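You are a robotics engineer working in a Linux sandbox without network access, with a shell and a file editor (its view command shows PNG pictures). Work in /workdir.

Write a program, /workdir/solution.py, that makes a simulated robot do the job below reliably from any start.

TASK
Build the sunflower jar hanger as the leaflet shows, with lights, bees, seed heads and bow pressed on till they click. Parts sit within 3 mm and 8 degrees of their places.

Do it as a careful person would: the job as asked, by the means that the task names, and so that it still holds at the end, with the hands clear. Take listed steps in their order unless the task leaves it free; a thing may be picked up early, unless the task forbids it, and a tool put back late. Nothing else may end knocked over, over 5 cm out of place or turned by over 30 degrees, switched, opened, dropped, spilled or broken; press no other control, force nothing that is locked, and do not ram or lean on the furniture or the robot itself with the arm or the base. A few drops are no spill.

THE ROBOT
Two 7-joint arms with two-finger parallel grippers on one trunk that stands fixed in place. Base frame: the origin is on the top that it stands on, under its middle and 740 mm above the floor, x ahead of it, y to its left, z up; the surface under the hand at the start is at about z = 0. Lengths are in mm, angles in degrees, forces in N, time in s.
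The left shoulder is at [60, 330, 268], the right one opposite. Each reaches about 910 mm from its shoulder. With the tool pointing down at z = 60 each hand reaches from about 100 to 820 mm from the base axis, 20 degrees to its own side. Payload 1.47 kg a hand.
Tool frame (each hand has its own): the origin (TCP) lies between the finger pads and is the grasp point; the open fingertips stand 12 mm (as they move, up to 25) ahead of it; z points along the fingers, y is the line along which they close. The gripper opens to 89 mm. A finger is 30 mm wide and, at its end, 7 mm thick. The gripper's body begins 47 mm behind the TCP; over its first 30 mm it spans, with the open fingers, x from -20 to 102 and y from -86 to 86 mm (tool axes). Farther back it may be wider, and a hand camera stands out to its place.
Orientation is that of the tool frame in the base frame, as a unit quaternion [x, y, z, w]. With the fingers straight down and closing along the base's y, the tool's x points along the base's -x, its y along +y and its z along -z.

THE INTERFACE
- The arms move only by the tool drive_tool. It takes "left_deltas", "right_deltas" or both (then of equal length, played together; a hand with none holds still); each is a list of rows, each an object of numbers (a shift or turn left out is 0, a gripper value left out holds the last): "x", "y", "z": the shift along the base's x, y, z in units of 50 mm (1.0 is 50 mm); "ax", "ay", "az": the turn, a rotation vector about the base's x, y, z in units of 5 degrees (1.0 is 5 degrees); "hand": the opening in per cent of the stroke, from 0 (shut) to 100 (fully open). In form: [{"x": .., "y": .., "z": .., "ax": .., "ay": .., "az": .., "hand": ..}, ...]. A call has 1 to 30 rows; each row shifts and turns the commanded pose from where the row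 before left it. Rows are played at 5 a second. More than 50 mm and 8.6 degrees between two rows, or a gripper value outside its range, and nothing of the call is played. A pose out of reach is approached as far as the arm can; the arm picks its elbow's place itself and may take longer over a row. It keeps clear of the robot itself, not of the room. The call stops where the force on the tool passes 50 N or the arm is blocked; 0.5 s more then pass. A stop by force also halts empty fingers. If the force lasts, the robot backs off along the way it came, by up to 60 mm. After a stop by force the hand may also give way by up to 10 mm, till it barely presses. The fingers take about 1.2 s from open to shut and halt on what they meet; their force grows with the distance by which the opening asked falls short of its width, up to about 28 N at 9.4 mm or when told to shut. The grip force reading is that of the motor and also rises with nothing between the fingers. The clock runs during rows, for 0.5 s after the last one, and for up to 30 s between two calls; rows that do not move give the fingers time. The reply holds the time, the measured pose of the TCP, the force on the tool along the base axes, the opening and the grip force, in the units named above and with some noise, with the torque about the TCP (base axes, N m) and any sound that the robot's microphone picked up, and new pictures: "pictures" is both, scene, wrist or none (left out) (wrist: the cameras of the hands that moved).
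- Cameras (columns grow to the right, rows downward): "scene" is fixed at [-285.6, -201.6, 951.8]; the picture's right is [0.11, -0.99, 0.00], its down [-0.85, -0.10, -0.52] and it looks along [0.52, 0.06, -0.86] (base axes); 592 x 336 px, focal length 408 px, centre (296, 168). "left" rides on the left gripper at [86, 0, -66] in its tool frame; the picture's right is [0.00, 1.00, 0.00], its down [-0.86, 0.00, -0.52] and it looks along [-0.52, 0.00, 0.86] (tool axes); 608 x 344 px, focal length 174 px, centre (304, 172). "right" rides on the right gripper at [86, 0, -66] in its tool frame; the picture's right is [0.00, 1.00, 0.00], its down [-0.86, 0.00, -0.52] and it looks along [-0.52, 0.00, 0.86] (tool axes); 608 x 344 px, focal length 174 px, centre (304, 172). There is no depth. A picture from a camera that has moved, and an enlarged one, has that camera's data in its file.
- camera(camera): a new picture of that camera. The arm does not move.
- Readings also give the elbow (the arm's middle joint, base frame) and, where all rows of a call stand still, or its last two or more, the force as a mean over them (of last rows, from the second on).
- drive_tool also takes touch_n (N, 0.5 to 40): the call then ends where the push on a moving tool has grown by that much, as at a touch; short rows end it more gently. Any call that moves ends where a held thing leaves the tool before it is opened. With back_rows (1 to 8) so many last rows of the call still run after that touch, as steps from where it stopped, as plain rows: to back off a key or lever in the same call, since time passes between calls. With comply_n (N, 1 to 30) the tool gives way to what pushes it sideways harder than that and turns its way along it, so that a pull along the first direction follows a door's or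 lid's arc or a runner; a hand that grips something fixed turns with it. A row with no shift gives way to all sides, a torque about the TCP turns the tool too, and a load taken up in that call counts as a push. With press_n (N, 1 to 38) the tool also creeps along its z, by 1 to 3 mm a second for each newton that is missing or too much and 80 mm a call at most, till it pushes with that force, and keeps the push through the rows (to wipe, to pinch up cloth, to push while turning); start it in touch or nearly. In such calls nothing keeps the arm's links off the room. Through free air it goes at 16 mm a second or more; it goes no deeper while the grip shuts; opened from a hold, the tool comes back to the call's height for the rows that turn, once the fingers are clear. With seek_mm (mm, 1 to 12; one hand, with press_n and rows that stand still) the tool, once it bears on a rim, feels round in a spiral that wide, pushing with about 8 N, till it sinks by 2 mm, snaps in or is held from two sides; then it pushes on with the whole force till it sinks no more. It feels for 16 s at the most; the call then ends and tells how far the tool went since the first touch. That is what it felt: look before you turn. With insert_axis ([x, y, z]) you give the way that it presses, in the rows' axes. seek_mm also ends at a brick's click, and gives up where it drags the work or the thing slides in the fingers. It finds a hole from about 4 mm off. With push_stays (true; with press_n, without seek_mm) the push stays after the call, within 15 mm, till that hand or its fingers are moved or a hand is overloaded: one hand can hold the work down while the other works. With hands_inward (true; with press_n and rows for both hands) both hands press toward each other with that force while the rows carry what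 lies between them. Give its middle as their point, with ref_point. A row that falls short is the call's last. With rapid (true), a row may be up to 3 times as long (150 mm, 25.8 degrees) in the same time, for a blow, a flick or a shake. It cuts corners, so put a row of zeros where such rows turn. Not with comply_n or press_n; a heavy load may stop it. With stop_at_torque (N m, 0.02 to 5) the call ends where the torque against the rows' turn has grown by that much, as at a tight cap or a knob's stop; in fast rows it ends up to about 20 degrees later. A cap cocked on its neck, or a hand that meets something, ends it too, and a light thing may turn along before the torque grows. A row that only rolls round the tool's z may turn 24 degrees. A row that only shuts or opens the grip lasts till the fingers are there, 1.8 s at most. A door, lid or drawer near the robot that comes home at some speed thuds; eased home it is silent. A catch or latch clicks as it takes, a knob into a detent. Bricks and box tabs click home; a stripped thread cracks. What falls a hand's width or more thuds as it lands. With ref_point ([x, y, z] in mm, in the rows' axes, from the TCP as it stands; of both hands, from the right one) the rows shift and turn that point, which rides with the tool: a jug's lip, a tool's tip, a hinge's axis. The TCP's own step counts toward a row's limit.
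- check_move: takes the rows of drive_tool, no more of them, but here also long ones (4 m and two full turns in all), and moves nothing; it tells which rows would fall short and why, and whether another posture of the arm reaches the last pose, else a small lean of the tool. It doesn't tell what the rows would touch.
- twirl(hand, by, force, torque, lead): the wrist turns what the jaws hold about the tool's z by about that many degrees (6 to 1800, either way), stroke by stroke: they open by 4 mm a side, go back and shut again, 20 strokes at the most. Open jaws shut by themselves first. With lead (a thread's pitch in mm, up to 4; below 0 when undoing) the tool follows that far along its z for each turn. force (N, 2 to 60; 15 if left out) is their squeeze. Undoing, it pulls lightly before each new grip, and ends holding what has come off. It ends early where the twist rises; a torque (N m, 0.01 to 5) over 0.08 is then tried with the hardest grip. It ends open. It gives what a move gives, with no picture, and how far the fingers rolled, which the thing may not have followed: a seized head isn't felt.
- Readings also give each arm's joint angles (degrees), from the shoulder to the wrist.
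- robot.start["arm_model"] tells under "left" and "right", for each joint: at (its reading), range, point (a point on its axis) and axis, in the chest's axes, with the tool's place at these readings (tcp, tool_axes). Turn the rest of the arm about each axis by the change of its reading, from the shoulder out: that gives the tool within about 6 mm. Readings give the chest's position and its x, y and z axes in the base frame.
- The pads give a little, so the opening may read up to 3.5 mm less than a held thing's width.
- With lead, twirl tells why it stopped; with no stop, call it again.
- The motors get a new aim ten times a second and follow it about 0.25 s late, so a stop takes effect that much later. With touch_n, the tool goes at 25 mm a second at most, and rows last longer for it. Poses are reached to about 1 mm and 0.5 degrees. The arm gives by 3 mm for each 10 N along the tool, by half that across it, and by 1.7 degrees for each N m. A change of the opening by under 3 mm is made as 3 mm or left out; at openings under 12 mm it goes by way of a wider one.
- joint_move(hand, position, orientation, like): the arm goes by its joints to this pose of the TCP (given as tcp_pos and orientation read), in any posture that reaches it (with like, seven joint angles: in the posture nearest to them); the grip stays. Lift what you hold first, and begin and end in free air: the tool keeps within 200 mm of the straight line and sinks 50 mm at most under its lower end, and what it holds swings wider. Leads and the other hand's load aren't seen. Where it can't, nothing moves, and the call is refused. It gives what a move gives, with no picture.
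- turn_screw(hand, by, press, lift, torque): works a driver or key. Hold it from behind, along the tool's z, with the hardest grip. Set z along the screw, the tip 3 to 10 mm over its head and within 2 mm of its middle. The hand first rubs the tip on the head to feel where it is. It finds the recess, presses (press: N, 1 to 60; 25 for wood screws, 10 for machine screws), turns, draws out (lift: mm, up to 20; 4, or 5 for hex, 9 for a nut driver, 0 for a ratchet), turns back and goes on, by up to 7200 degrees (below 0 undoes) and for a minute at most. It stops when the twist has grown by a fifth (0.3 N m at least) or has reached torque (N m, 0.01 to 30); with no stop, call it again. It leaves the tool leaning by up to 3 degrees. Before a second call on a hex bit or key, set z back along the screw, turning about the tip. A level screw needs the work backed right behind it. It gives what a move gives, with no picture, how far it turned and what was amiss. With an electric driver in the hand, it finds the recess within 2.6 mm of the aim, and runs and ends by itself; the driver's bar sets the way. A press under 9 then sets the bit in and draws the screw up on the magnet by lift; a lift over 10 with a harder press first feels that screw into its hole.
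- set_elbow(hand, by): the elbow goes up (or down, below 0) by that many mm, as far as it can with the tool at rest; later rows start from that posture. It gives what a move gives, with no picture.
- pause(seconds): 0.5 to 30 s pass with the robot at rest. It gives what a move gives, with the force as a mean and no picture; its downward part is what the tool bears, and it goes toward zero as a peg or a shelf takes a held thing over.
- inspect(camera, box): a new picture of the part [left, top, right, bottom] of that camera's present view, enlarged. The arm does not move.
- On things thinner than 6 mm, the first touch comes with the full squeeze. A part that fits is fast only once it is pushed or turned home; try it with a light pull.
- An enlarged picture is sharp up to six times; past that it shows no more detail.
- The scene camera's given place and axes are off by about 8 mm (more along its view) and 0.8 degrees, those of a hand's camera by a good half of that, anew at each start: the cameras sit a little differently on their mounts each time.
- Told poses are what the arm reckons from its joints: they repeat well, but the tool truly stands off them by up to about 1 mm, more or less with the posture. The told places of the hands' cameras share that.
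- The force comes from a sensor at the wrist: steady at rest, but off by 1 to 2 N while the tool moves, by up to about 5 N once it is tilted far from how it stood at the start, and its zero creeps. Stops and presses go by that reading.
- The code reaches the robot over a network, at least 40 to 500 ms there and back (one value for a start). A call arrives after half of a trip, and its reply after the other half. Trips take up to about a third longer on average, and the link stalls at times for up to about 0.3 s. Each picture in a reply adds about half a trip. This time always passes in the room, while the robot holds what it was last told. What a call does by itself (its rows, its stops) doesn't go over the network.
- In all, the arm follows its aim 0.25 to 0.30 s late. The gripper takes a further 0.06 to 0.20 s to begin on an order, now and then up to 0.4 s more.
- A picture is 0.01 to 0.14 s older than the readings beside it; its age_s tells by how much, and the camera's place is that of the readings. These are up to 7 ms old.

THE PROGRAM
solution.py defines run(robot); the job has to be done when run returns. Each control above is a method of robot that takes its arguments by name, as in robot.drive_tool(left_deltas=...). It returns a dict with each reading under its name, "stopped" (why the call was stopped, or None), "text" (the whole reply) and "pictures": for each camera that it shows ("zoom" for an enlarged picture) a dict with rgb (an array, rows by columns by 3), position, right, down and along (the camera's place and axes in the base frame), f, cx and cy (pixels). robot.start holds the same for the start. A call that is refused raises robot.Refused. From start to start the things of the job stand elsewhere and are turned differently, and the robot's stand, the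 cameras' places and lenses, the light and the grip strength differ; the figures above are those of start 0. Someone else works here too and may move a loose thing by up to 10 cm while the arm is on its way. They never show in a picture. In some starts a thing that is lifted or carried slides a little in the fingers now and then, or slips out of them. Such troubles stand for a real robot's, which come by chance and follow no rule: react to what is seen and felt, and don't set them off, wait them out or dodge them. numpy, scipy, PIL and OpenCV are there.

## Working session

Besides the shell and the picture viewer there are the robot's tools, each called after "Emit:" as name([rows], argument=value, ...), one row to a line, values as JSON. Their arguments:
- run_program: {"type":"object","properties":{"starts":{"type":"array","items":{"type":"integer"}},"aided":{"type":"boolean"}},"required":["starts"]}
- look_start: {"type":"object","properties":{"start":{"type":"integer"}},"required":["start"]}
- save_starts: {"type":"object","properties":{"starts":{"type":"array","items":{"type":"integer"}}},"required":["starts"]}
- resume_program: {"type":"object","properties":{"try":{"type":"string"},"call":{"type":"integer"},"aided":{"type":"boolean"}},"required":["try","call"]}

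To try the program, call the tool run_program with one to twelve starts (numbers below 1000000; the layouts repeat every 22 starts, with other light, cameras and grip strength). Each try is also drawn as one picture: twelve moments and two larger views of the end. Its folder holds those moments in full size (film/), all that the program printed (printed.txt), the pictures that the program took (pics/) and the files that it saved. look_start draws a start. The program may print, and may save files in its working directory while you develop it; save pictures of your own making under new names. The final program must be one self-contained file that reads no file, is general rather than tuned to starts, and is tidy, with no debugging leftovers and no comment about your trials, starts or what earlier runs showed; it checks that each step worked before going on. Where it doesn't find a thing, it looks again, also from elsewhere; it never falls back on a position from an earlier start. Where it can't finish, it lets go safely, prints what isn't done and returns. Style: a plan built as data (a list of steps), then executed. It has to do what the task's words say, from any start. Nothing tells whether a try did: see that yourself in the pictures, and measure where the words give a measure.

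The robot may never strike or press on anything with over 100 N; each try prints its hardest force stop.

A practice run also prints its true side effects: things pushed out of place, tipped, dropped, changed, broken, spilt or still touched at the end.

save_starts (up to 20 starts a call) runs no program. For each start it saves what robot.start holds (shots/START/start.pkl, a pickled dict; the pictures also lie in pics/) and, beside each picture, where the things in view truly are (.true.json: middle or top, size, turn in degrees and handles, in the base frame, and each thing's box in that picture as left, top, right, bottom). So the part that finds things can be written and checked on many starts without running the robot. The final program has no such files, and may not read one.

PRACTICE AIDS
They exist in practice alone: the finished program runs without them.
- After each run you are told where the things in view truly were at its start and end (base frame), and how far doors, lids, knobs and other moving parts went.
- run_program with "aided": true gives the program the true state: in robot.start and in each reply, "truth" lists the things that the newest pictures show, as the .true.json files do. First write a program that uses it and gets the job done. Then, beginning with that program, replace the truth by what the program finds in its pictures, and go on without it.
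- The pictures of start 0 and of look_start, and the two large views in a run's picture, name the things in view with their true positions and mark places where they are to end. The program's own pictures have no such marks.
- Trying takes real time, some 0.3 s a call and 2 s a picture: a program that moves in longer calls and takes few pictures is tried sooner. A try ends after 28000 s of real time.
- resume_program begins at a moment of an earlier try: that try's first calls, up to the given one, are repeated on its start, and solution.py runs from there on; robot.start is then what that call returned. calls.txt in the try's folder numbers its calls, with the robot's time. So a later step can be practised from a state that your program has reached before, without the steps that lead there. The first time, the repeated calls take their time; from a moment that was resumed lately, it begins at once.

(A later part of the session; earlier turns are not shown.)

```bash
cd /workdir && ls dev dev/src && wc -l dev/src/*.py && ls runs | tail -20
```

```text
dev:
__pycache__
allplan.sh
ba.py
ba0.npy
base.py
boardtop.py
build.py
cal.pkl
d1.pkl
d2.pkl
dbg.py
drops.py
ed.py
exp.py
exp2.py
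final_v1.py
kin.py
kit.py
lab.pkl
leaflets.pkl
lows.py
main.py
mont.py
probe_all.pkl
raw.py
resume.txt
show.py
src
sumr.py
surv.py
t_bias.py
t_bow.py
t_cal.py
t_det.py
t_det2.py
t_det3.py
t_dim.py
t_fall.py
t_feat.py
t_foot.py
t_give.py
t_hand.py
t_leaflet.py
t_miss.py
t_paint.py
t_parts.py
t_parts2.py
t_pat.py
t_plan.py
t_probe.py
t_probe2.py
t_ref.py
t_rescue.py
t_rough.py
t_route.py
t_slips.py
t_stock.py
t_sweep.py
t_tune.py
t_v.py
t_why.py
truthall.py
wrapper.py
x_base.py
x_drop.py
x_flip.py
x_resume.py

dev/src:
00_head.py
10_shapes.py
20_arm.py
30_space.py
40_picture.py
45_fit.py
50_finding.py
60_body.py
70_mover.py
75_scout.py
80_planner.py
90_worker.py
95_run.py
   125 dev/src/00_head.py
   344 dev/src/10_shapes.py
   121 dev/src/20_arm.py
   200 dev/src/30_space.py
   183 dev/src/40_picture.py
   100 dev/src/45_fit.py
   220 dev/src/50_finding.py
   126 dev/src/60_body.py
    89 dev/src/70_mover.py
   171 dev/src/75_scout.py
   268 dev/src/80_planner.py
   370 dev/src/90_worker.py
    30 dev/src/95_run.py
  2347 total
035_start16
035_start18
035_start20
035_start3
035_start5
035_start6
035_start9
036_start20
037_start20
038_start18
039_start6
040_start1
040_start11
040_start13
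040_start16
040_start21
040_start3
040_start5
040_start9
041_start6
```

```bash
cd /workdir && cat dev/src/00_head.py dev/src/10_shapes.py dev/src/20_arm.py
```

```text
"""Build the sunflower jar hanger as the leaflet shows.

Lengths are in mm, angles in degrees; poses are 4 x 4 matrices in the base frame.
"""
import heapq
from contextlib import suppress
from dataclasses import dataclass, field, replace
from functools import cache, cached_property

import cv2
import numpy as np
from scipy.optimize import minimize
from scipy.spatial import ConvexHull, cKDTree
from scipy.spatial.transform import Rotation


class Trouble(Exception):
    """Something didn't go as planned; the message says what."""


class Dropped(Trouble):
    """What a hand held is no longer in it."""


class Missing(Trouble):
    """A long search has turned up no part that a hand can take."""


class Refusal(Trouble):
    """The robot wouldn't carry out a call."""


MISHAPS = (Trouble, ValueError, cv2.error)  # a picture that shows nothing useful may break a calculation, too


# ---------------------------------------------------------------- geometry

UP = np.array([0.0, 0.0, 1.0])


def about(axis, degrees):
    """Rotation matrices about the x, y or z axis (0, 1, 2)."""
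    angle = np.radians(degrees)
    i, j = (axis + 1) % 3, (axis + 2) % 3
    R = np.zeros(np.shape(angle) + (3, 3))
    R[..., axis, axis] = 1
    R[..., i, i] = R[..., j, j] = np.cos(angle)
    R[..., j, i] = np.sin(angle)
    R[..., i, j] = -R[..., j, i]
    return R


def pose(position=(0, 0, 0), R=np.eye(3)):
    T = np.eye(4)
    T[:3, :3], T[:3, 3] = R, position
    return T


def flat(x=0.0, y=0.0, z=0.0, yaw=0.0):
    return pose((x, y, z), about(2, yaw))


def twist(v):
    """The pose of a shift v[:3] and a rotation vector v[3:]."""
    return pose(v[:3], Rotation.from_rotvec(v[3:], degrees=True).as_matrix())


def inverse(T):
    return np.linalg.inv(T)


def apply(T, points):
    return np.asarray(points, float) @ np.swapaxes(T[..., :3, :3], -1, -2) + (
        T[:3, 3] if T.ndim == 2 else T[..., None, :3, 3])


def raised(T, by, slant=0.0):
    """The pose that much higher; with a slant, a leaning tool is drawn back along its fingers, too."""
    T = flat(z=by) @ T
    T[..., :2, 3] -= slant * by * T[..., :2, 2]
    return T


def difference(A, B):
    """Shift and rotation vector that lead from A to B, in the base's axes."""
    turn = B[..., :3, :3] @ np.swapaxes(A[..., :3, :3], -1, -2)
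    return np.concatenate([B[..., :3, 3] - A[..., :3, 3],
                           Rotation.from_matrix(turn).as_rotvec(degrees=True)], -1)


def apart(A, B):
    """Distance and angle between two poses."""
    d = difference(A, B)
    return norm(d[..., :3]), norm(d[..., 3:])


def norm(v):
    return np.linalg.norm(v, axis=-1)


def unit(v):
    return v / np.maximum(norm(v), 1e-9)[..., None]


def wrap(degrees, period=360.0):
    return (degrees + period / 2) % period - period / 2


def yaw_of(T):
    return np.degrees(np.arctan2(T[1, 0], T[0, 0]))


def levelled(T):
    """The nearest pose that stands upright on the table."""
    return flat(*T[:2, 3], 0, yaw_of(T))


def lean_of(T):
    """The angle between a pose's z axis and the vertical line."""
    return np.degrees(np.arccos(np.minimum(np.abs(T[..., 2, 2]), 1)))


def downward(yaw, tilt=0.0):
    """Tool axes with the camera facing along yaw and the fingers leaning that way by tilt."""
    return about(2, yaw) @ about(1, 180.0 - tilt)
# ---------------------------------------------------------------- what the things look like

# Paints: colour as a share of the table's, the least and most that light and shade make of it, and its scatter.
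PAINTS = {
    "table": (1.0, 1.0, 1.0, 0.5, 1.5, 0.045), "white": (1.16, 1.17, 1.19, 0.5, 1.2, 0.06),
    "black": (0.29, 0.28, 0.29, 0.3, 1.4, 0.07), "check": (0.5, 0.5, 0.5, 0.2, 1.5, 0.07),
    "hole": (0.25, 0.25, 0.25, 0.0, 1.4, 0.12), "blue": (0.69, 0.92, 1.0, 0.3, 1.25, 0.07),
    "green": (0.44, 0.65, 0.39, 0.25, 1.6, 0.06), "red": (0.72, 0.29, 0.32, 0.3, 1.6, 0.07),
    "brown": (0.56, 0.36, 0.27, 0.3, 1.3, 0.06), "raffia": (0.72, 0.49, 0.35, 0.4, 1.4, 0.06),
    "orange": (1.1, 0.68, 0.24, 0.4, 1.55, 0.07), "yellow": (1.14, 0.95, 0.29, 0.4, 1.5, 0.08),
    "honey": (1.3, 1.0, 0.54, 0.6, 1.2, 0.1), "pink": (1.31, 1.21, 1.15, 0.65, 1.15, 0.08),
    "ochre": (1.09, 0.84, 0.27, 0.45, 1.25, 0.1), "gold": (0.91, 0.72, 0.44, 0.45, 1.25, 0.07),
    "cream": (1.2, 1.1, 0.8, 0.55, 1.2, 0.08), "wood": (1.0, 0.86, 0.68, 0.45, 1.3, 0.07),
    "brass": (0.55, 0.52, 0.25, 0.4, 1.6, 0.12)}
PALETTE = np.array(list(PAINTS.values()), np.float32)


def oval(rx, ry=None, at=(0, 0), count=28):
    angles = np.linspace(0, 2 * np.pi, count, endpoint=False)
    return np.c_[rx * np.cos(angles), (ry or rx) * np.sin(angles)] + at


def rounded(x0, x1, half, r):
    """A rectangle with rounded corners."""
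    arcs = [np.roll(oval(r, count=48), -12 * k, 0)[:13] + corner for k, corner in enumerate(
        [(x1 - r, half - r), (x0 + r, half - r), (x0 + r, r - half), (x1 - r, r - half)])]
    return np.vstack([np.r_[np.linspace(arcs[k - 1][-1], arcs[k][0], 10)[1:-1], arcs[k]] for k in range(4)])


def level(outline, z):
    return np.c_[outline, np.full(len(outline), float(z))]


def turned(outline, degrees):
    return outline @ about(2, degrees)[:2, :2].T


def slab(outline, z0, z1, paint, layer=0, side=None):
    """The sides and the top face of a flat convex body."""
    return [(np.vstack([level(outline, z0), level(outline, z1)]), side or paint, layer),
            (level(outline, z1), paint, layer + 1)]


def lathe(profile, paint, layer=0, at=(0, 0)):
    """A round body, given by radii and heights."""
    return [(np.vstack([level(oval(r, at=at), z) for r, z in profile]), paint, layer)]


def spots(places, radius, z, paint, layer):
    return [(level(oval(radius, at=at), z), paint, layer) for at in places]


def holes(places, radius, top=None):
    """Holes in a thing's underside, which go through if its top is given."""
    return spots(places, radius, 0, "hole", -2) + (spots(places, radius, top, "hole", 4) if top else [])


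class Shape:
    """A thing as convex pieces (points, paint, layer); from above a later layer covers an earlier one."""

    def __init__(self, pieces):
        self.pieces = pieces
        self.points = np.vstack([piece[0] for piece in pieces])
        self.first = np.cumsum([0] + [len(piece[0]) for piece in pieces])
        self.middles = np.array([(piece[0].min(0) + piece[0].max(0)) / 2 for piece in pieces])
        self.paints = np.array([list(PAINTS).index(piece[1]) for piece in pieces] + [-1])
        self.layers = np.array([piece[2] for piece in pieces] + [-1])
        self.radius, self.height = norm(self.points[:, :2]).max(), self.points[:, 2].max()
        self.outline = ConvexHull(self.points[:, :2])
        self.area = self.outline.volume

    def above(self, z):
        """The shape without what lies under that height."""
        return Shape([(np.maximum(points, [-np.inf, -np.inf, z]), paint, layer) for points, paint, layer in self.pieces])

    def resting(self, R):
        """The pose in which the shape, turned so, rests on the level z = 0."""
        return pose((0, 0, -(self.points @ R[2]).min()), R)

    @cached_property
    def cloud(self):
        """Points that cover the thing from above and from the sides."""
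        rows = []
        for points, _, _ in self.pieces:
            low, high = points.min(0), points.max(0)
            hull = ConvexHull(points[:, :2])
            grid = np.mgrid[low[0]:high[0]:3, low[1]:high[1]:3].reshape(2, -1).T
            rows.append(level(grid[(grid @ hull.equations[:, :2].T + hull.equations[:, 2]).max(1) < 0], high[2]))
            rows += [level(points[hull.vertices, :2], z) for z in np.arange(high[2], low[2], -6)]
        rows = np.vstack(rows)
        return rows[np.unique(np.round(rows / 2), axis=0, return_index=True)[1]]


def leaf_shape():
    x = np.linspace(-29.7, 29.7, 21)
    y = np.sqrt(40.75 ** 2 - x ** 2) - 27.9
    return Shape(slab(np.vstack([np.c_[x, y], np.c_[x, -y]]), 0, 9, "green") + holes([(-12, 0), (12, 0)], 3, 9))


def plate_shape():
    outline = np.vstack([turned(oval(2.0, at=(28.7, 0), count=24)[[-2, -1, 0, 1, 2]], 30 + 60 * k) for k in range(6)])
    dots = [(-16.2, 6.3), (-16.2, -13.0), (6.8, -19.0), (10.0, 0.0)]
    return Shape(slab(outline, 0, 9, "honey", side="raffia") + spots(dots, 5.7, 9, "pink", 2)
                 + holes([(-21, -9), (-21, 9)], 2.4, 9))


def band_shape():
    return Shape(slab(rounded(-16, 16, 75, 5.3), 0.3, 11, "raffia") + holes([(0, -42), (0, 42)], 3.45, 11))


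def ring_shape(radius, paint):
    petal = radius * np.array([[0, 0], [0.7605, -0.1736], [0.9, -0.1], [1, 0], [0.9, 0.1], [0.7605, 0.1736]])
    pieces = [piece for k in range(14) for piece in slab(turned(petal, k * 360 / 14), 0, 3, paint)]
    return Shape(pieces + slab(oval(12), 3, 12, paint, 2) + holes([(0, 0)], 3.4, 12))


def head_shape(radius, paint):
    return Shape(lathe([(radius, 0)], paint, -1) + lathe([(radius, 0), (radius, 9.3)], paint)
                 + lathe([(radius, 9.3), (radius - 3, 12)], paint, 1) + holes([(0, 0)], 3.3))


def bee_shape():
    cuts, pieces = [-16, -10.55, -7.1, -3.85, 3.9, 7.45, 11.55, 16], []
    for k, ends in enumerate(zip(cuts, cuts[1:])):
        rim = np.vstack([np.sqrt(1 - (x / 16) ** 2) * oval(8.4, 5)[:15] @ [[0, 1, 0], [0, 0, 1]] + [x, 0, 9]
                         for x in np.linspace(*ends, 7)])
        pieces.append((np.vstack([rim, rim * [1, 1, 0]]), ("black", "ochre")[k % 2], 0))
    wing = turned(oval(7.5, 3.65), 28) + (1, 4.8)
    wings = [(np.vstack([level(wing, 13.5), level(wing, 14.7)]) * [1, side, 1], "white", 1) for side in (-1, 1)]
    return Shape(pieces + wings + holes([(0, 0)], 2.1))


def light_shape():
    dome = [(6.55 * np.cos(a), 27.6 + 6.55 * np.sin(a)) for a in np.linspace(0, 1.5, 6)]
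    return Shape(lathe([(5.1, 0), (6, 1.2), (6, 23.8)], "white") + lathe([(6.35, 23.8)] + dome, "cream"))


def bow_shape():
    along = np.array([0.04, 0.2, 0.4, 0.6, 0.75, 0.87, 0.95, 0.99, 1])
    half, top = 11.8 - 5.4 * (1 - along) ** 1.7, 6.6 * np.sqrt(1 - (2 * along ** 1.62 - 1) ** 2)
    loop = np.vstack([np.c_[a * half, 6.15 + 22.85 * along, 7.8 + b * top] for a in (-1, 1) for b in (-1, 1)])
    pieces = [(np.array([[6.5, 2, 3.6], [5, 8.7, 3.6], [27.1, 19, 2.9], point]), "check", 0)
              for point in ([28.1, 27.4, 2.9], [35.1, 15.8, 2.9])]
    for k, x in enumerate(range(-15, 15, 5)):
        stripe = loop[np.tile(half, 4) > min(abs(x), abs(x + 5))]
        pieces.append((np.clip(stripe, [x, 0, 0], [x + 5, 50, 50]), ("check", "black")[k % 2], 1 + (0 < k < 5)))
    return Shape([(cloth * [1, side, 1], paint, layer) for cloth, paint, layer in pieces for side in (-1, 1)]
                 + lathe([(8, 0), (8, 12.4), (5.05, 16.3)], "gold", 2) + spots([(0, 0)], 5.05, 16.3, "gold", 3))


BOARD_TOP = 12.0
LIGHT_HOLES = [(-56, 84), (36, 91), (136, 80), (-24, -86), (72, -88)]
BAND_PINS = [(-139, 42), (-139, -42)]
PLATE_PINS = [(-103, -43), (-103, -61)]
BEE_PINS = [(-70, 14), (-22, -40), (134, -76)]
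LEAF_PLACES = [(68, 64, 20), (124, 22, 62), (34, -58, 15)]
POSTS = {"large": (2, 36), "small": (90, -32)}


def board_shape():
    def pin(at, radius, top, paint, foot=BOARD_TOP):
        return lathe([(radius, foot), (radius, top - 1.2), (radius - 0.8, top)], paint, 4, at)

    body, neck = rounded(-112.3, 160, 105, 37), rounded(-160, -90, 70, 6.5)
    pieces = slab(body, 0, BOARD_TOP, "blue") + slab(neck, 0, BOARD_TOP, "blue")
    pieces += spots(LIGHT_HOLES, 6, BOARD_TOP, "hole", 2)
    pieces += pin(BAND_PINS[0], 3, 29, "wood") + pin(BAND_PINS[1], 3, 23, "wood")
    for at in PLATE_PINS + BEE_PINS:
        pieces += pin(at, 1.85, 20.7 if at in PLATE_PINS else 17.3, "brass")
    for x, y, yaw in LEAF_PLACES:
        for at in turned(np.array([[-12, 0], [12, 0]]), yaw) + (x, y):
            pieces += pin(at, 2.45, 20.8, "wood")
    for at in POSTS.values():
        pieces += slab(oval(14, at=at), BOARD_TOP, 22, "wood", 2) + pin(at, 3, 53, "wood", 22)
    return Shape(pieces)


def rack_shape():
    return Shape(slab(rounded(-20, 20, 90, 3), 0, 16, "wood") + spots([(0, y) for y in range(-72, 73, 36)], 6.5, 16, "hole", 2))


def fingertip(opening):
    """How far the fingertips stand ahead of the TCP."""
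    return np.sqrt(55.0 ** 2 - (opening / 2 - 8.5) ** 2) - 29.8


STROKE = 88.9
UPRIGHT = np.eye(4)
# Further grips for where there is little room: the tool's tilt, the share of the play used, and mm higher up.
CRAMPED_GRIPS = ([(tilt, 0, 0) for tilt in (7, -7, 20, -21, 35, -35, 44, -52)] + [(0, 0, 3), (0, 0, 5.5), (14, 0, 2), (-14, 0, 2)]
                 + [(tilt, aside, 0) for tilt in (0, 8, -8) for aside in (0.6, -0.6, 1, -1)])


@dataclass(eq=False)
class Hold:
    """A way to grip a thing that rests on a level surface."""
    width: float
    jaws: tuple  # yaws of the hand
    band: tuple  # heights between which the pads bear on it
    at: tuple = (0.0, 0.0)
    tilts: tuple = (0, 14, -14, 27, -28, -42)
    rest: np.ndarray = field(default_factory=lambda: UPRIGHT)
    yields: float = 0.0  # by how much it may be squashed
    play: float = 10.0  # how far the pads may stand off the middle
    cost: float = 0.0

    def suits(self, opening):
        """Whether shut fingers that stand this far apart may be holding it."""
        return self.width - 7 - self.yields < opening < self.width + 3

    @cache
    def tools(self, cramped=False):
        """The tool's poses, in the thing's frame."""
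        x, z = np.mgrid[-15:16, 0:38].reshape(2, -1)
        tools = []
        for tilt, aside, higher in [(tilt, 0, 0) for tilt in self.tilts] + CRAMPED_GRIPS * bool(cramped):
            for R in (downward(yaw, tilt) for yaw in self.jaws):
                pad = np.c_[x, 0 * x, fingertip(self.width) - z] @ R.T
                height = self.band[0] + higher - pad[:, 2].min()
                bearing = pad[pad[:, 2] + height < self.band[1], :2].mean(0) + aside * self.play * R[:2, 0]
                tools.append(inverse(self.rest) @ pose((*(self.at - bearing), height), R))
        return np.array(tools)


@dataclass(eq=False)
class Kind:
    """A sort of thing, and how it is recognised and handled."""
    name: str
    shape: Shape
    turns: int  # into how many like sectors it falls about its upright axis; 0 if it is round
    clear: float  # share of its edges that a good picture shows
    holds: tuple = ()
    guesses: int = 1  # how many turns of it look much alike
    deck: float = 0.0  # height of its top, if other things can lie on it
    patterned: bool = False  # whether only a pattern tells its top from its underside

    @cached_property
    def rests(self):
        """The ways in which it may lie on a level surface."""
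        return list({id(rest): rest for rest in [UPRIGHT, *(hold.rest for hold in self.holds)]}.values())

    @cached_property
    def leanings(self):
        """Ways in which it may lean on something."""
        return [self.shape.resting(about(0, tilt)) for tilt in (35.0, 62.0, 145.0)]

    def yaws(self, step):
        """Turns that differ in looks, about step degrees apart."""
        period = 360 / self.turns if self.turns else step
        return np.linspace(0, period, max(round(period / step), 1), endpoint=False)

    def alike(self, T):
        """The poses in which it would lie just as in T."""
        return np.array([T @ flat(yaw=yaw) for yaw in np.linspace(0, 360, self.turns or 12, endpoint=False)])


def fallen_holds(kind, holds, sides=(), across=()):
    """These holds for a thing on its back; and for one on these sides, with the fingers across these widths."""
    tilts, back = (0, 20, -20, 36, -45, -64), kind.shape.resting(about(0, 180.0))
    holds = [replace(hold, band=(1.8, kind.shape.height), tilts=tilts, rest=back, cost=0)
             for hold in holds if hold.width < STROKE]
    for rest in map(kind.shape.resting, about(0, sides)):
        at = apply(rest, 0.6 * kind.shape.height * UP)
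        holds += [Hold(width, (yaw, yaw + 180), (max(at[2] - 11, 1.8), at[2] + 4), at[:2], tilts, rest) for width, yaw in across]
    return tuple(holds)


AROUND = tuple(range(0, 360, 30))
LYING = flat(z=6.2) @ pose(R=about(1, 89.0)) @ flat(z=-27.5)
BOARD = Kind("board", board_shape(), 1, 0.72, (Hold(28, AROUND, (14, 22), POSTS["large"]),), 2, BOARD_TOP)
RACK = Kind("rack", rack_shape(), 2, 0.72, deck=16)
LEAF = Kind("leaf", leaf_shape(), 2, 0.9, (
    Hold(26, (0, 180), (1.8, 9), play=18), Hold(60, (90, 270), (1.8, 9), cost=4)), patterned=True)
PLATE = Kind("plate", plate_shape(), 1, 0.78, (Hold(54, tuple(range(30, 360, 60)), (1.8, 9)),), 6, deck=9)
BAND = Kind("band", band_shape(), 2, 0.85, (Hold(32, (90, 270), (1.8, 11), play=40),), deck=11, patterned=True)
BEE = Kind("bee", bee_shape(), 1, 0.77, (
    Hold(19, (0, 180), (1.8, 14), play=13), Hold(31, (65, 90, 115, 245, 270, 295), (1.8, 12), cost=4)), 4)
LIGHT = Kind("light", light_shape(), 0, 0.66, (
    Hold(13, AROUND, (14, 32)),
    Hold(13, (0, 180), (1.2, 12.4), (-3.8, 0), (25, 22, 0, -25, -45, -65), LYING),
    Hold(34, (90, 270), (1.2, 12.4), (-10.5, 0), (0, 25, -25, -45, -60), LYING, cost=2)), 18)
RINGS = {(size, paint): Kind(f"{size} {paint} ring", ring_shape(radius, paint), 14, 0.77,
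                             (Hold(24, tuple(np.arange(14) * 360 / 14), (4.6, 12)),), deck=3, patterned=True)
         for size, paint, radius in [("large", "orange", 47.6), ("large", "yellow", 39.7),
                                     ("small", "orange", 35.7), ("small", "yellow", 28.7)]}
HEADS = {size: Kind(f"{paint} seed head", head_shape(radius, paint), 0, 0.93, (Hold(2 * radius, AROUND, (1.8, 9.3)),),
                    patterned=True)
         for size, paint, radius in [("large", "red", 18), ("small", "brown", 14.1)]}
BOW = Kind("bow", bow_shape(), 1, 0.62, (
    Hold(20, (90, 270), (6, 14), yields=7), Hold(58, (0, 180), (4, 12), (-4, 0), yields=10, cost=4)), 6)
for flat_part in (LEAF, PLATE, BAND, BOW):
    flat_part.holds += fallen_holds(flat_part, flat_part.holds)
for ring in RINGS.values():
    ring.holds += fallen_holds(ring, [replace(ring.holds[0], width=1.95 * ring.shape.radius)])
for head in HEADS.values():
    head.holds += fallen_holds(head, head.holds, [90], [(head.holds[0].width, 90)])
BEE.holds += fallen_holds(BEE, BEE.holds, [90, -90], [(31, 90), (15, 0)])
LOOSE_KINDS = [RACK, LEAF, PLATE, BAND, BEE, LIGHT, BOW, *RINGS.values(), *HEADS.values()]


@dataclass(eq=False)
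class Thing:
    kind: Kind
    pose: np.ndarray

    @property
    def points(self):
        return apply(self.pose, self.kind.shape.points)

    @property
    def cloud(self):
        return apply(self.pose, self.kind.shape.cloud)

    @property
    def middle(self):
        points = self.points
        return (points.min(0) + points.max(0)) / 2

    @property
    def foot(self):
        points = self.points
        return points[np.argmin(points[:, 2])]

    @property
    def top(self):
        return self.pose[2, 3] + self.kind.deck

    @property
    def rest(self):
        """The way of lying that is nearest to its pose."""
        return max(self.kind.rests, key=lambda rest: rest[2, :3] @ self.pose[2, :3])

    @property
    def lies_level(self):
        return self.rest[2, :3] @ self.pose[2, :3] > 0.999

    def covers(self, point):
        """Whether the point lies over or under the thing."""
        sides = self.kind.shape.outline.equations
        return (sides[:, :2] @ apply(inverse(self.pose), point)[:2] + sides[:, 2]).max() < 0

    def bears(self, other):
        """Whether the other thing lies on this one."""
        return other.middle[2] > self.middle[2] + 4 and self.covers(other.middle)
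# ---------------------------------------------------------------- the robot's build

HANDS = ("left", "right")
OTHER = {"left": "right", "right": "left"}
SHOULDER = {"left": np.array([60.0, 330.0, 268.0]), "right": np.array([60.0, -330.0, 268.0])}
SENSE = {"left": np.array([-1, 1, -1, 1, -1, 1, -1]), "right": np.ones(7)}
AXES = (2, 1, 2, 1, 2, 1, 2)
LINKS = np.array([[0, 0, 0], [0, 0, 0], [52.5, 0, 293], [-77.5, 0, 342.5], [0, 0, 0], [-76, 0, 247], [0, 0, 0]])
LIMITS = np.array([[-175, 175], [-116, 118], [-175, 175], [30, 181], [-175, 175], [-95, 178], [-175, 175]])
TOOL_AXES = about(2, 180.0)
CAMERA_MOUNT = pose((86, 0, -66), about(1, -31.1) @ about(2, 90.0))

# Balls that fill the links: joint that carries it, centre from that joint, radius.
ARM_BALLS = np.array([
    [0, 0, 55, 0, 62], [0, 0, -55, 0, 62], [1, 0, 50, 90, 58], [1, 0, -50, 90, 58], [1, 0, 0, 170, 56],
    [2, 25, 0, 235, 60], [3, 0, 50, 0, 66], [3, 0, -50, 0, 66], [3, -60, 45, 60, 66], [3, -60, -45, 60, 66],
    [3, -77, 0, 130, 52], [3, -77, 0, 195, 50], [4, 0, 40, -80, 48], [4, 0, -40, -80, 48],
    [4, 0, 45, 0, 50], [4, 0, -45, 0, 50], [5, -76, 0, -10, 52], [5, -76, 0, 50, 48]])
SHOULDER_BALLS, WRIST_BALLS = slice(0, 5), slice(12, 18)
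FIXED_BALLS = np.array(
    [[60 + x, y, z, r] for y in (-330, 330) for x, z, r in
     [(-2, 3, 75), (20, 58, 73), (8, 100, 68), (8, 140, 66), (0, 190, 66), (-80, 30, 40)]]
    + [[0, 0, z, 58] for z in (10, 50)] + [[x, 0, 103, 34] for x in (-85, -45, 0, 42)]
    + [[-9 - 152 * k, 0, 113 + 600 * k, 34] for k in np.linspace(0, 1, 15)] + [[-130, 0, 860, 110]])


def hand_balls(opening):
    """Balls that fill the hand (tool frame): those of the finger pads, and the others."""
    tip, y = fingertip(opening), opening / 2
    pads = [[x, s * (y + 3.5), tip - z, 3.8] for s in (-1, 1) for x in (-11.5, -4, 4, 11.5) for z in (3.8, 11)]
    pads += [[x, s * (y + 5.5), tip - z, 6.5] for s in (-1, 1) for x in (-9, 0, 9) for z in (20, 32)]
    rest = [[0, s * dy, z, r] for s in (-1, 1) for dy, z, r in [
        (y + 12, tip - 46, 15), (y + 23, tip - 62, 17), (y + 38, tip - 73, 15), (30, -72, 28), (y / 2 + 30, -85, 22), (16, -105, 36)]]
    rest += [[-42, side, z, 17] for side in (-7, 7) for z in (-91, -107)] + [[0, 44, -163, 11]]
    rest += [[0, 0, -135, 46], [0, 0, -165, 42], [90, 0, -82, 25], [66, 0, -100, 10], [48, 0, -113, 10]]
    return np.array(pads), np.array(rest, float)


def chain(hand, q):
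    """Axes and places of the seven joints, and the tool's pose, for rows of joint angles."""
    q = np.atleast_2d(q) * SENSE[hand]
    R, p = np.eye(3), np.tile(SHOULDER[hand], (len(q), 1))
    frames, places = [], []
    for i in range(7):
        R = R @ about(AXES[i], q[:, i])
        frames.append(R)
        places.append(p)
        p = p + R @ LINKS[i]
    T = np.tile(np.eye(4), (len(q), 1, 1))
    T[:, :3, :3], T[:, :3, 3] = R @ TOOL_AXES, p
    return np.stack(frames, 1), np.stack(places, 1), T


def link_balls(frames, places):
    joint = ARM_BALLS[:, 0]
    return places[:, joint] + np.einsum("nkij,kj->nki", frames[:, joint], ARM_BALLS[:, 1:4])


def follow(hand, q, goal, steps=4):
    """The joint angles to which a straight move leads: the arm takes the least joint motion."""
    q = np.array(q, float, ndmin=2)
    for left in [*range(steps, 0, -1), 1, 1]:
        frames, places, T = chain(hand, q)
        axes = frames[:, range(7), :, AXES].swapaxes(0, 1) * SENSE[hand][:, None]
        J = np.concatenate([np.cross(axes, T[:, None, :3, 3] - places) / 1000, axes], -1)
        error = difference(T, goal) * np.repeat([1e-3, np.pi / 180], 3) / left
        q += np.degrees(J @ np.linalg.solve(J.swapaxes(1, 2) @ J + 1e-5 * np.eye(6), error[..., None]))[..., 0]
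    return q


def give(hand, q):
    """How far the tool gives way for each newton on it, as a matrix."""
    frames, places, (T,) = chain(hand, q)
    J = np.cross(frames[0, range(7), :, AXES], T[:3, 3] - places[0]) / 1000
    return J.T @ J + 0.12 * np.eye(3) + 0.16 * np.outer(T[:3, 2], T[:3, 2])


def slack(q):
    """Degrees left to the nearest joint limit."""
    return np.minimum(q - LIMITS[:, 0], LIMITS[:, 1] - q).min(-1)


def postures(hand, tools, least_slack):
    """Joint angles that reach the tool poses, and for each row the index of its pose."""
    upper, fore = LINKS[2], LINKS[3]
    rolls = np.arange(-168.0, 169.0, 6.0)
    index, q7 = np.repeat(np.arange(len(tools)), len(rolls)), np.tile(rolls, len(tools))
    R6 = tools[index, :3, :3] @ TOOL_AXES @ about(2, -q7)
    wrist = tools[index, :3, 3] - R6 @ LINKS[5] - SHOULDER[hand]
    bend = (norm(wrist) ** 2 - upper @ upper - fore @ fore) / (2 * norm(upper) * norm(fore))
    q4 = np.degrees(np.arccos(np.clip(bend, -1, 1)) + np.arctan2(upper[0], upper[2]) - np.arctan2(fore[0], fore[2]))
    line = unit(upper + about(1, q4) @ fore)
    across = np.cross([0, 1.0, 0], line)
    forearm = about(1, q4) @ UP
    w = unit(wrist)
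    slope = np.sum(R6[:, :, 1] * w, -1)
    e1 = unit(R6[:, :, 1] - slope[:, None] * w)
    cos = -np.sum(forearm * line, -1) * slope / (np.sum(forearm * across, -1) * np.sqrt(1.000001 - slope ** 2))
    k = np.flatnonzero((np.abs(bend) < 1) & (np.abs(cos) < 1))
    rows = []
    for side in (1, -1):
        n = cos[k, None] * e1[k] + side * np.sqrt(1 - cos[k, None] ** 2) * np.cross(w[k], e1[k])
        R3 = (np.stack([n, np.cross(w[k], n), w[k]], -1)
              @ np.stack([across[k], np.cross(line[k], across[k]), line[k]], 1))
        rest = (R3 @ about(1, q4[k])).swapaxes(1, 2) @ R6[k]
        for s in (1, -1):
            q = np.degrees(np.column_stack([
                np.arctan2(s * R3[:, 1, 2], s * R3[:, 0, 2]), s * np.arccos(np.clip(R3[:, 2, 2], -1, 1)),
                np.arctan2(s * R3[:, 2, 1], -s * R3[:, 2, 0]), np.radians(q4[k]),
                np.arctan2(-rest[:, 0, 1], rest[:, 1, 1]), np.arctan2(-rest[:, 2, 0], rest[:, 2, 2]),
                np.radians(q7[k])]))
            rows.append(q * SENSE[hand])
    q, index = np.concatenate(rows), np.tile(index[k], 4)
    keep = (slack(q) > least_slack) & (np.abs(q[:, 2]) < 110) & (np.abs(q[:, 4]) < 150)
    return q[keep], index[keep]


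def awkwardness(q):
    """Low for a posture with the elbow up, away from the limits and from full stretch."""
    return ((q[:, 2] / 70) ** 2 + (q[:, 4] / 110) ** 2 + np.maximum(25 - slack(q), 0) / 15
            + np.maximum(np.abs(q[:, 1]) - 60, 0) / 40)
```

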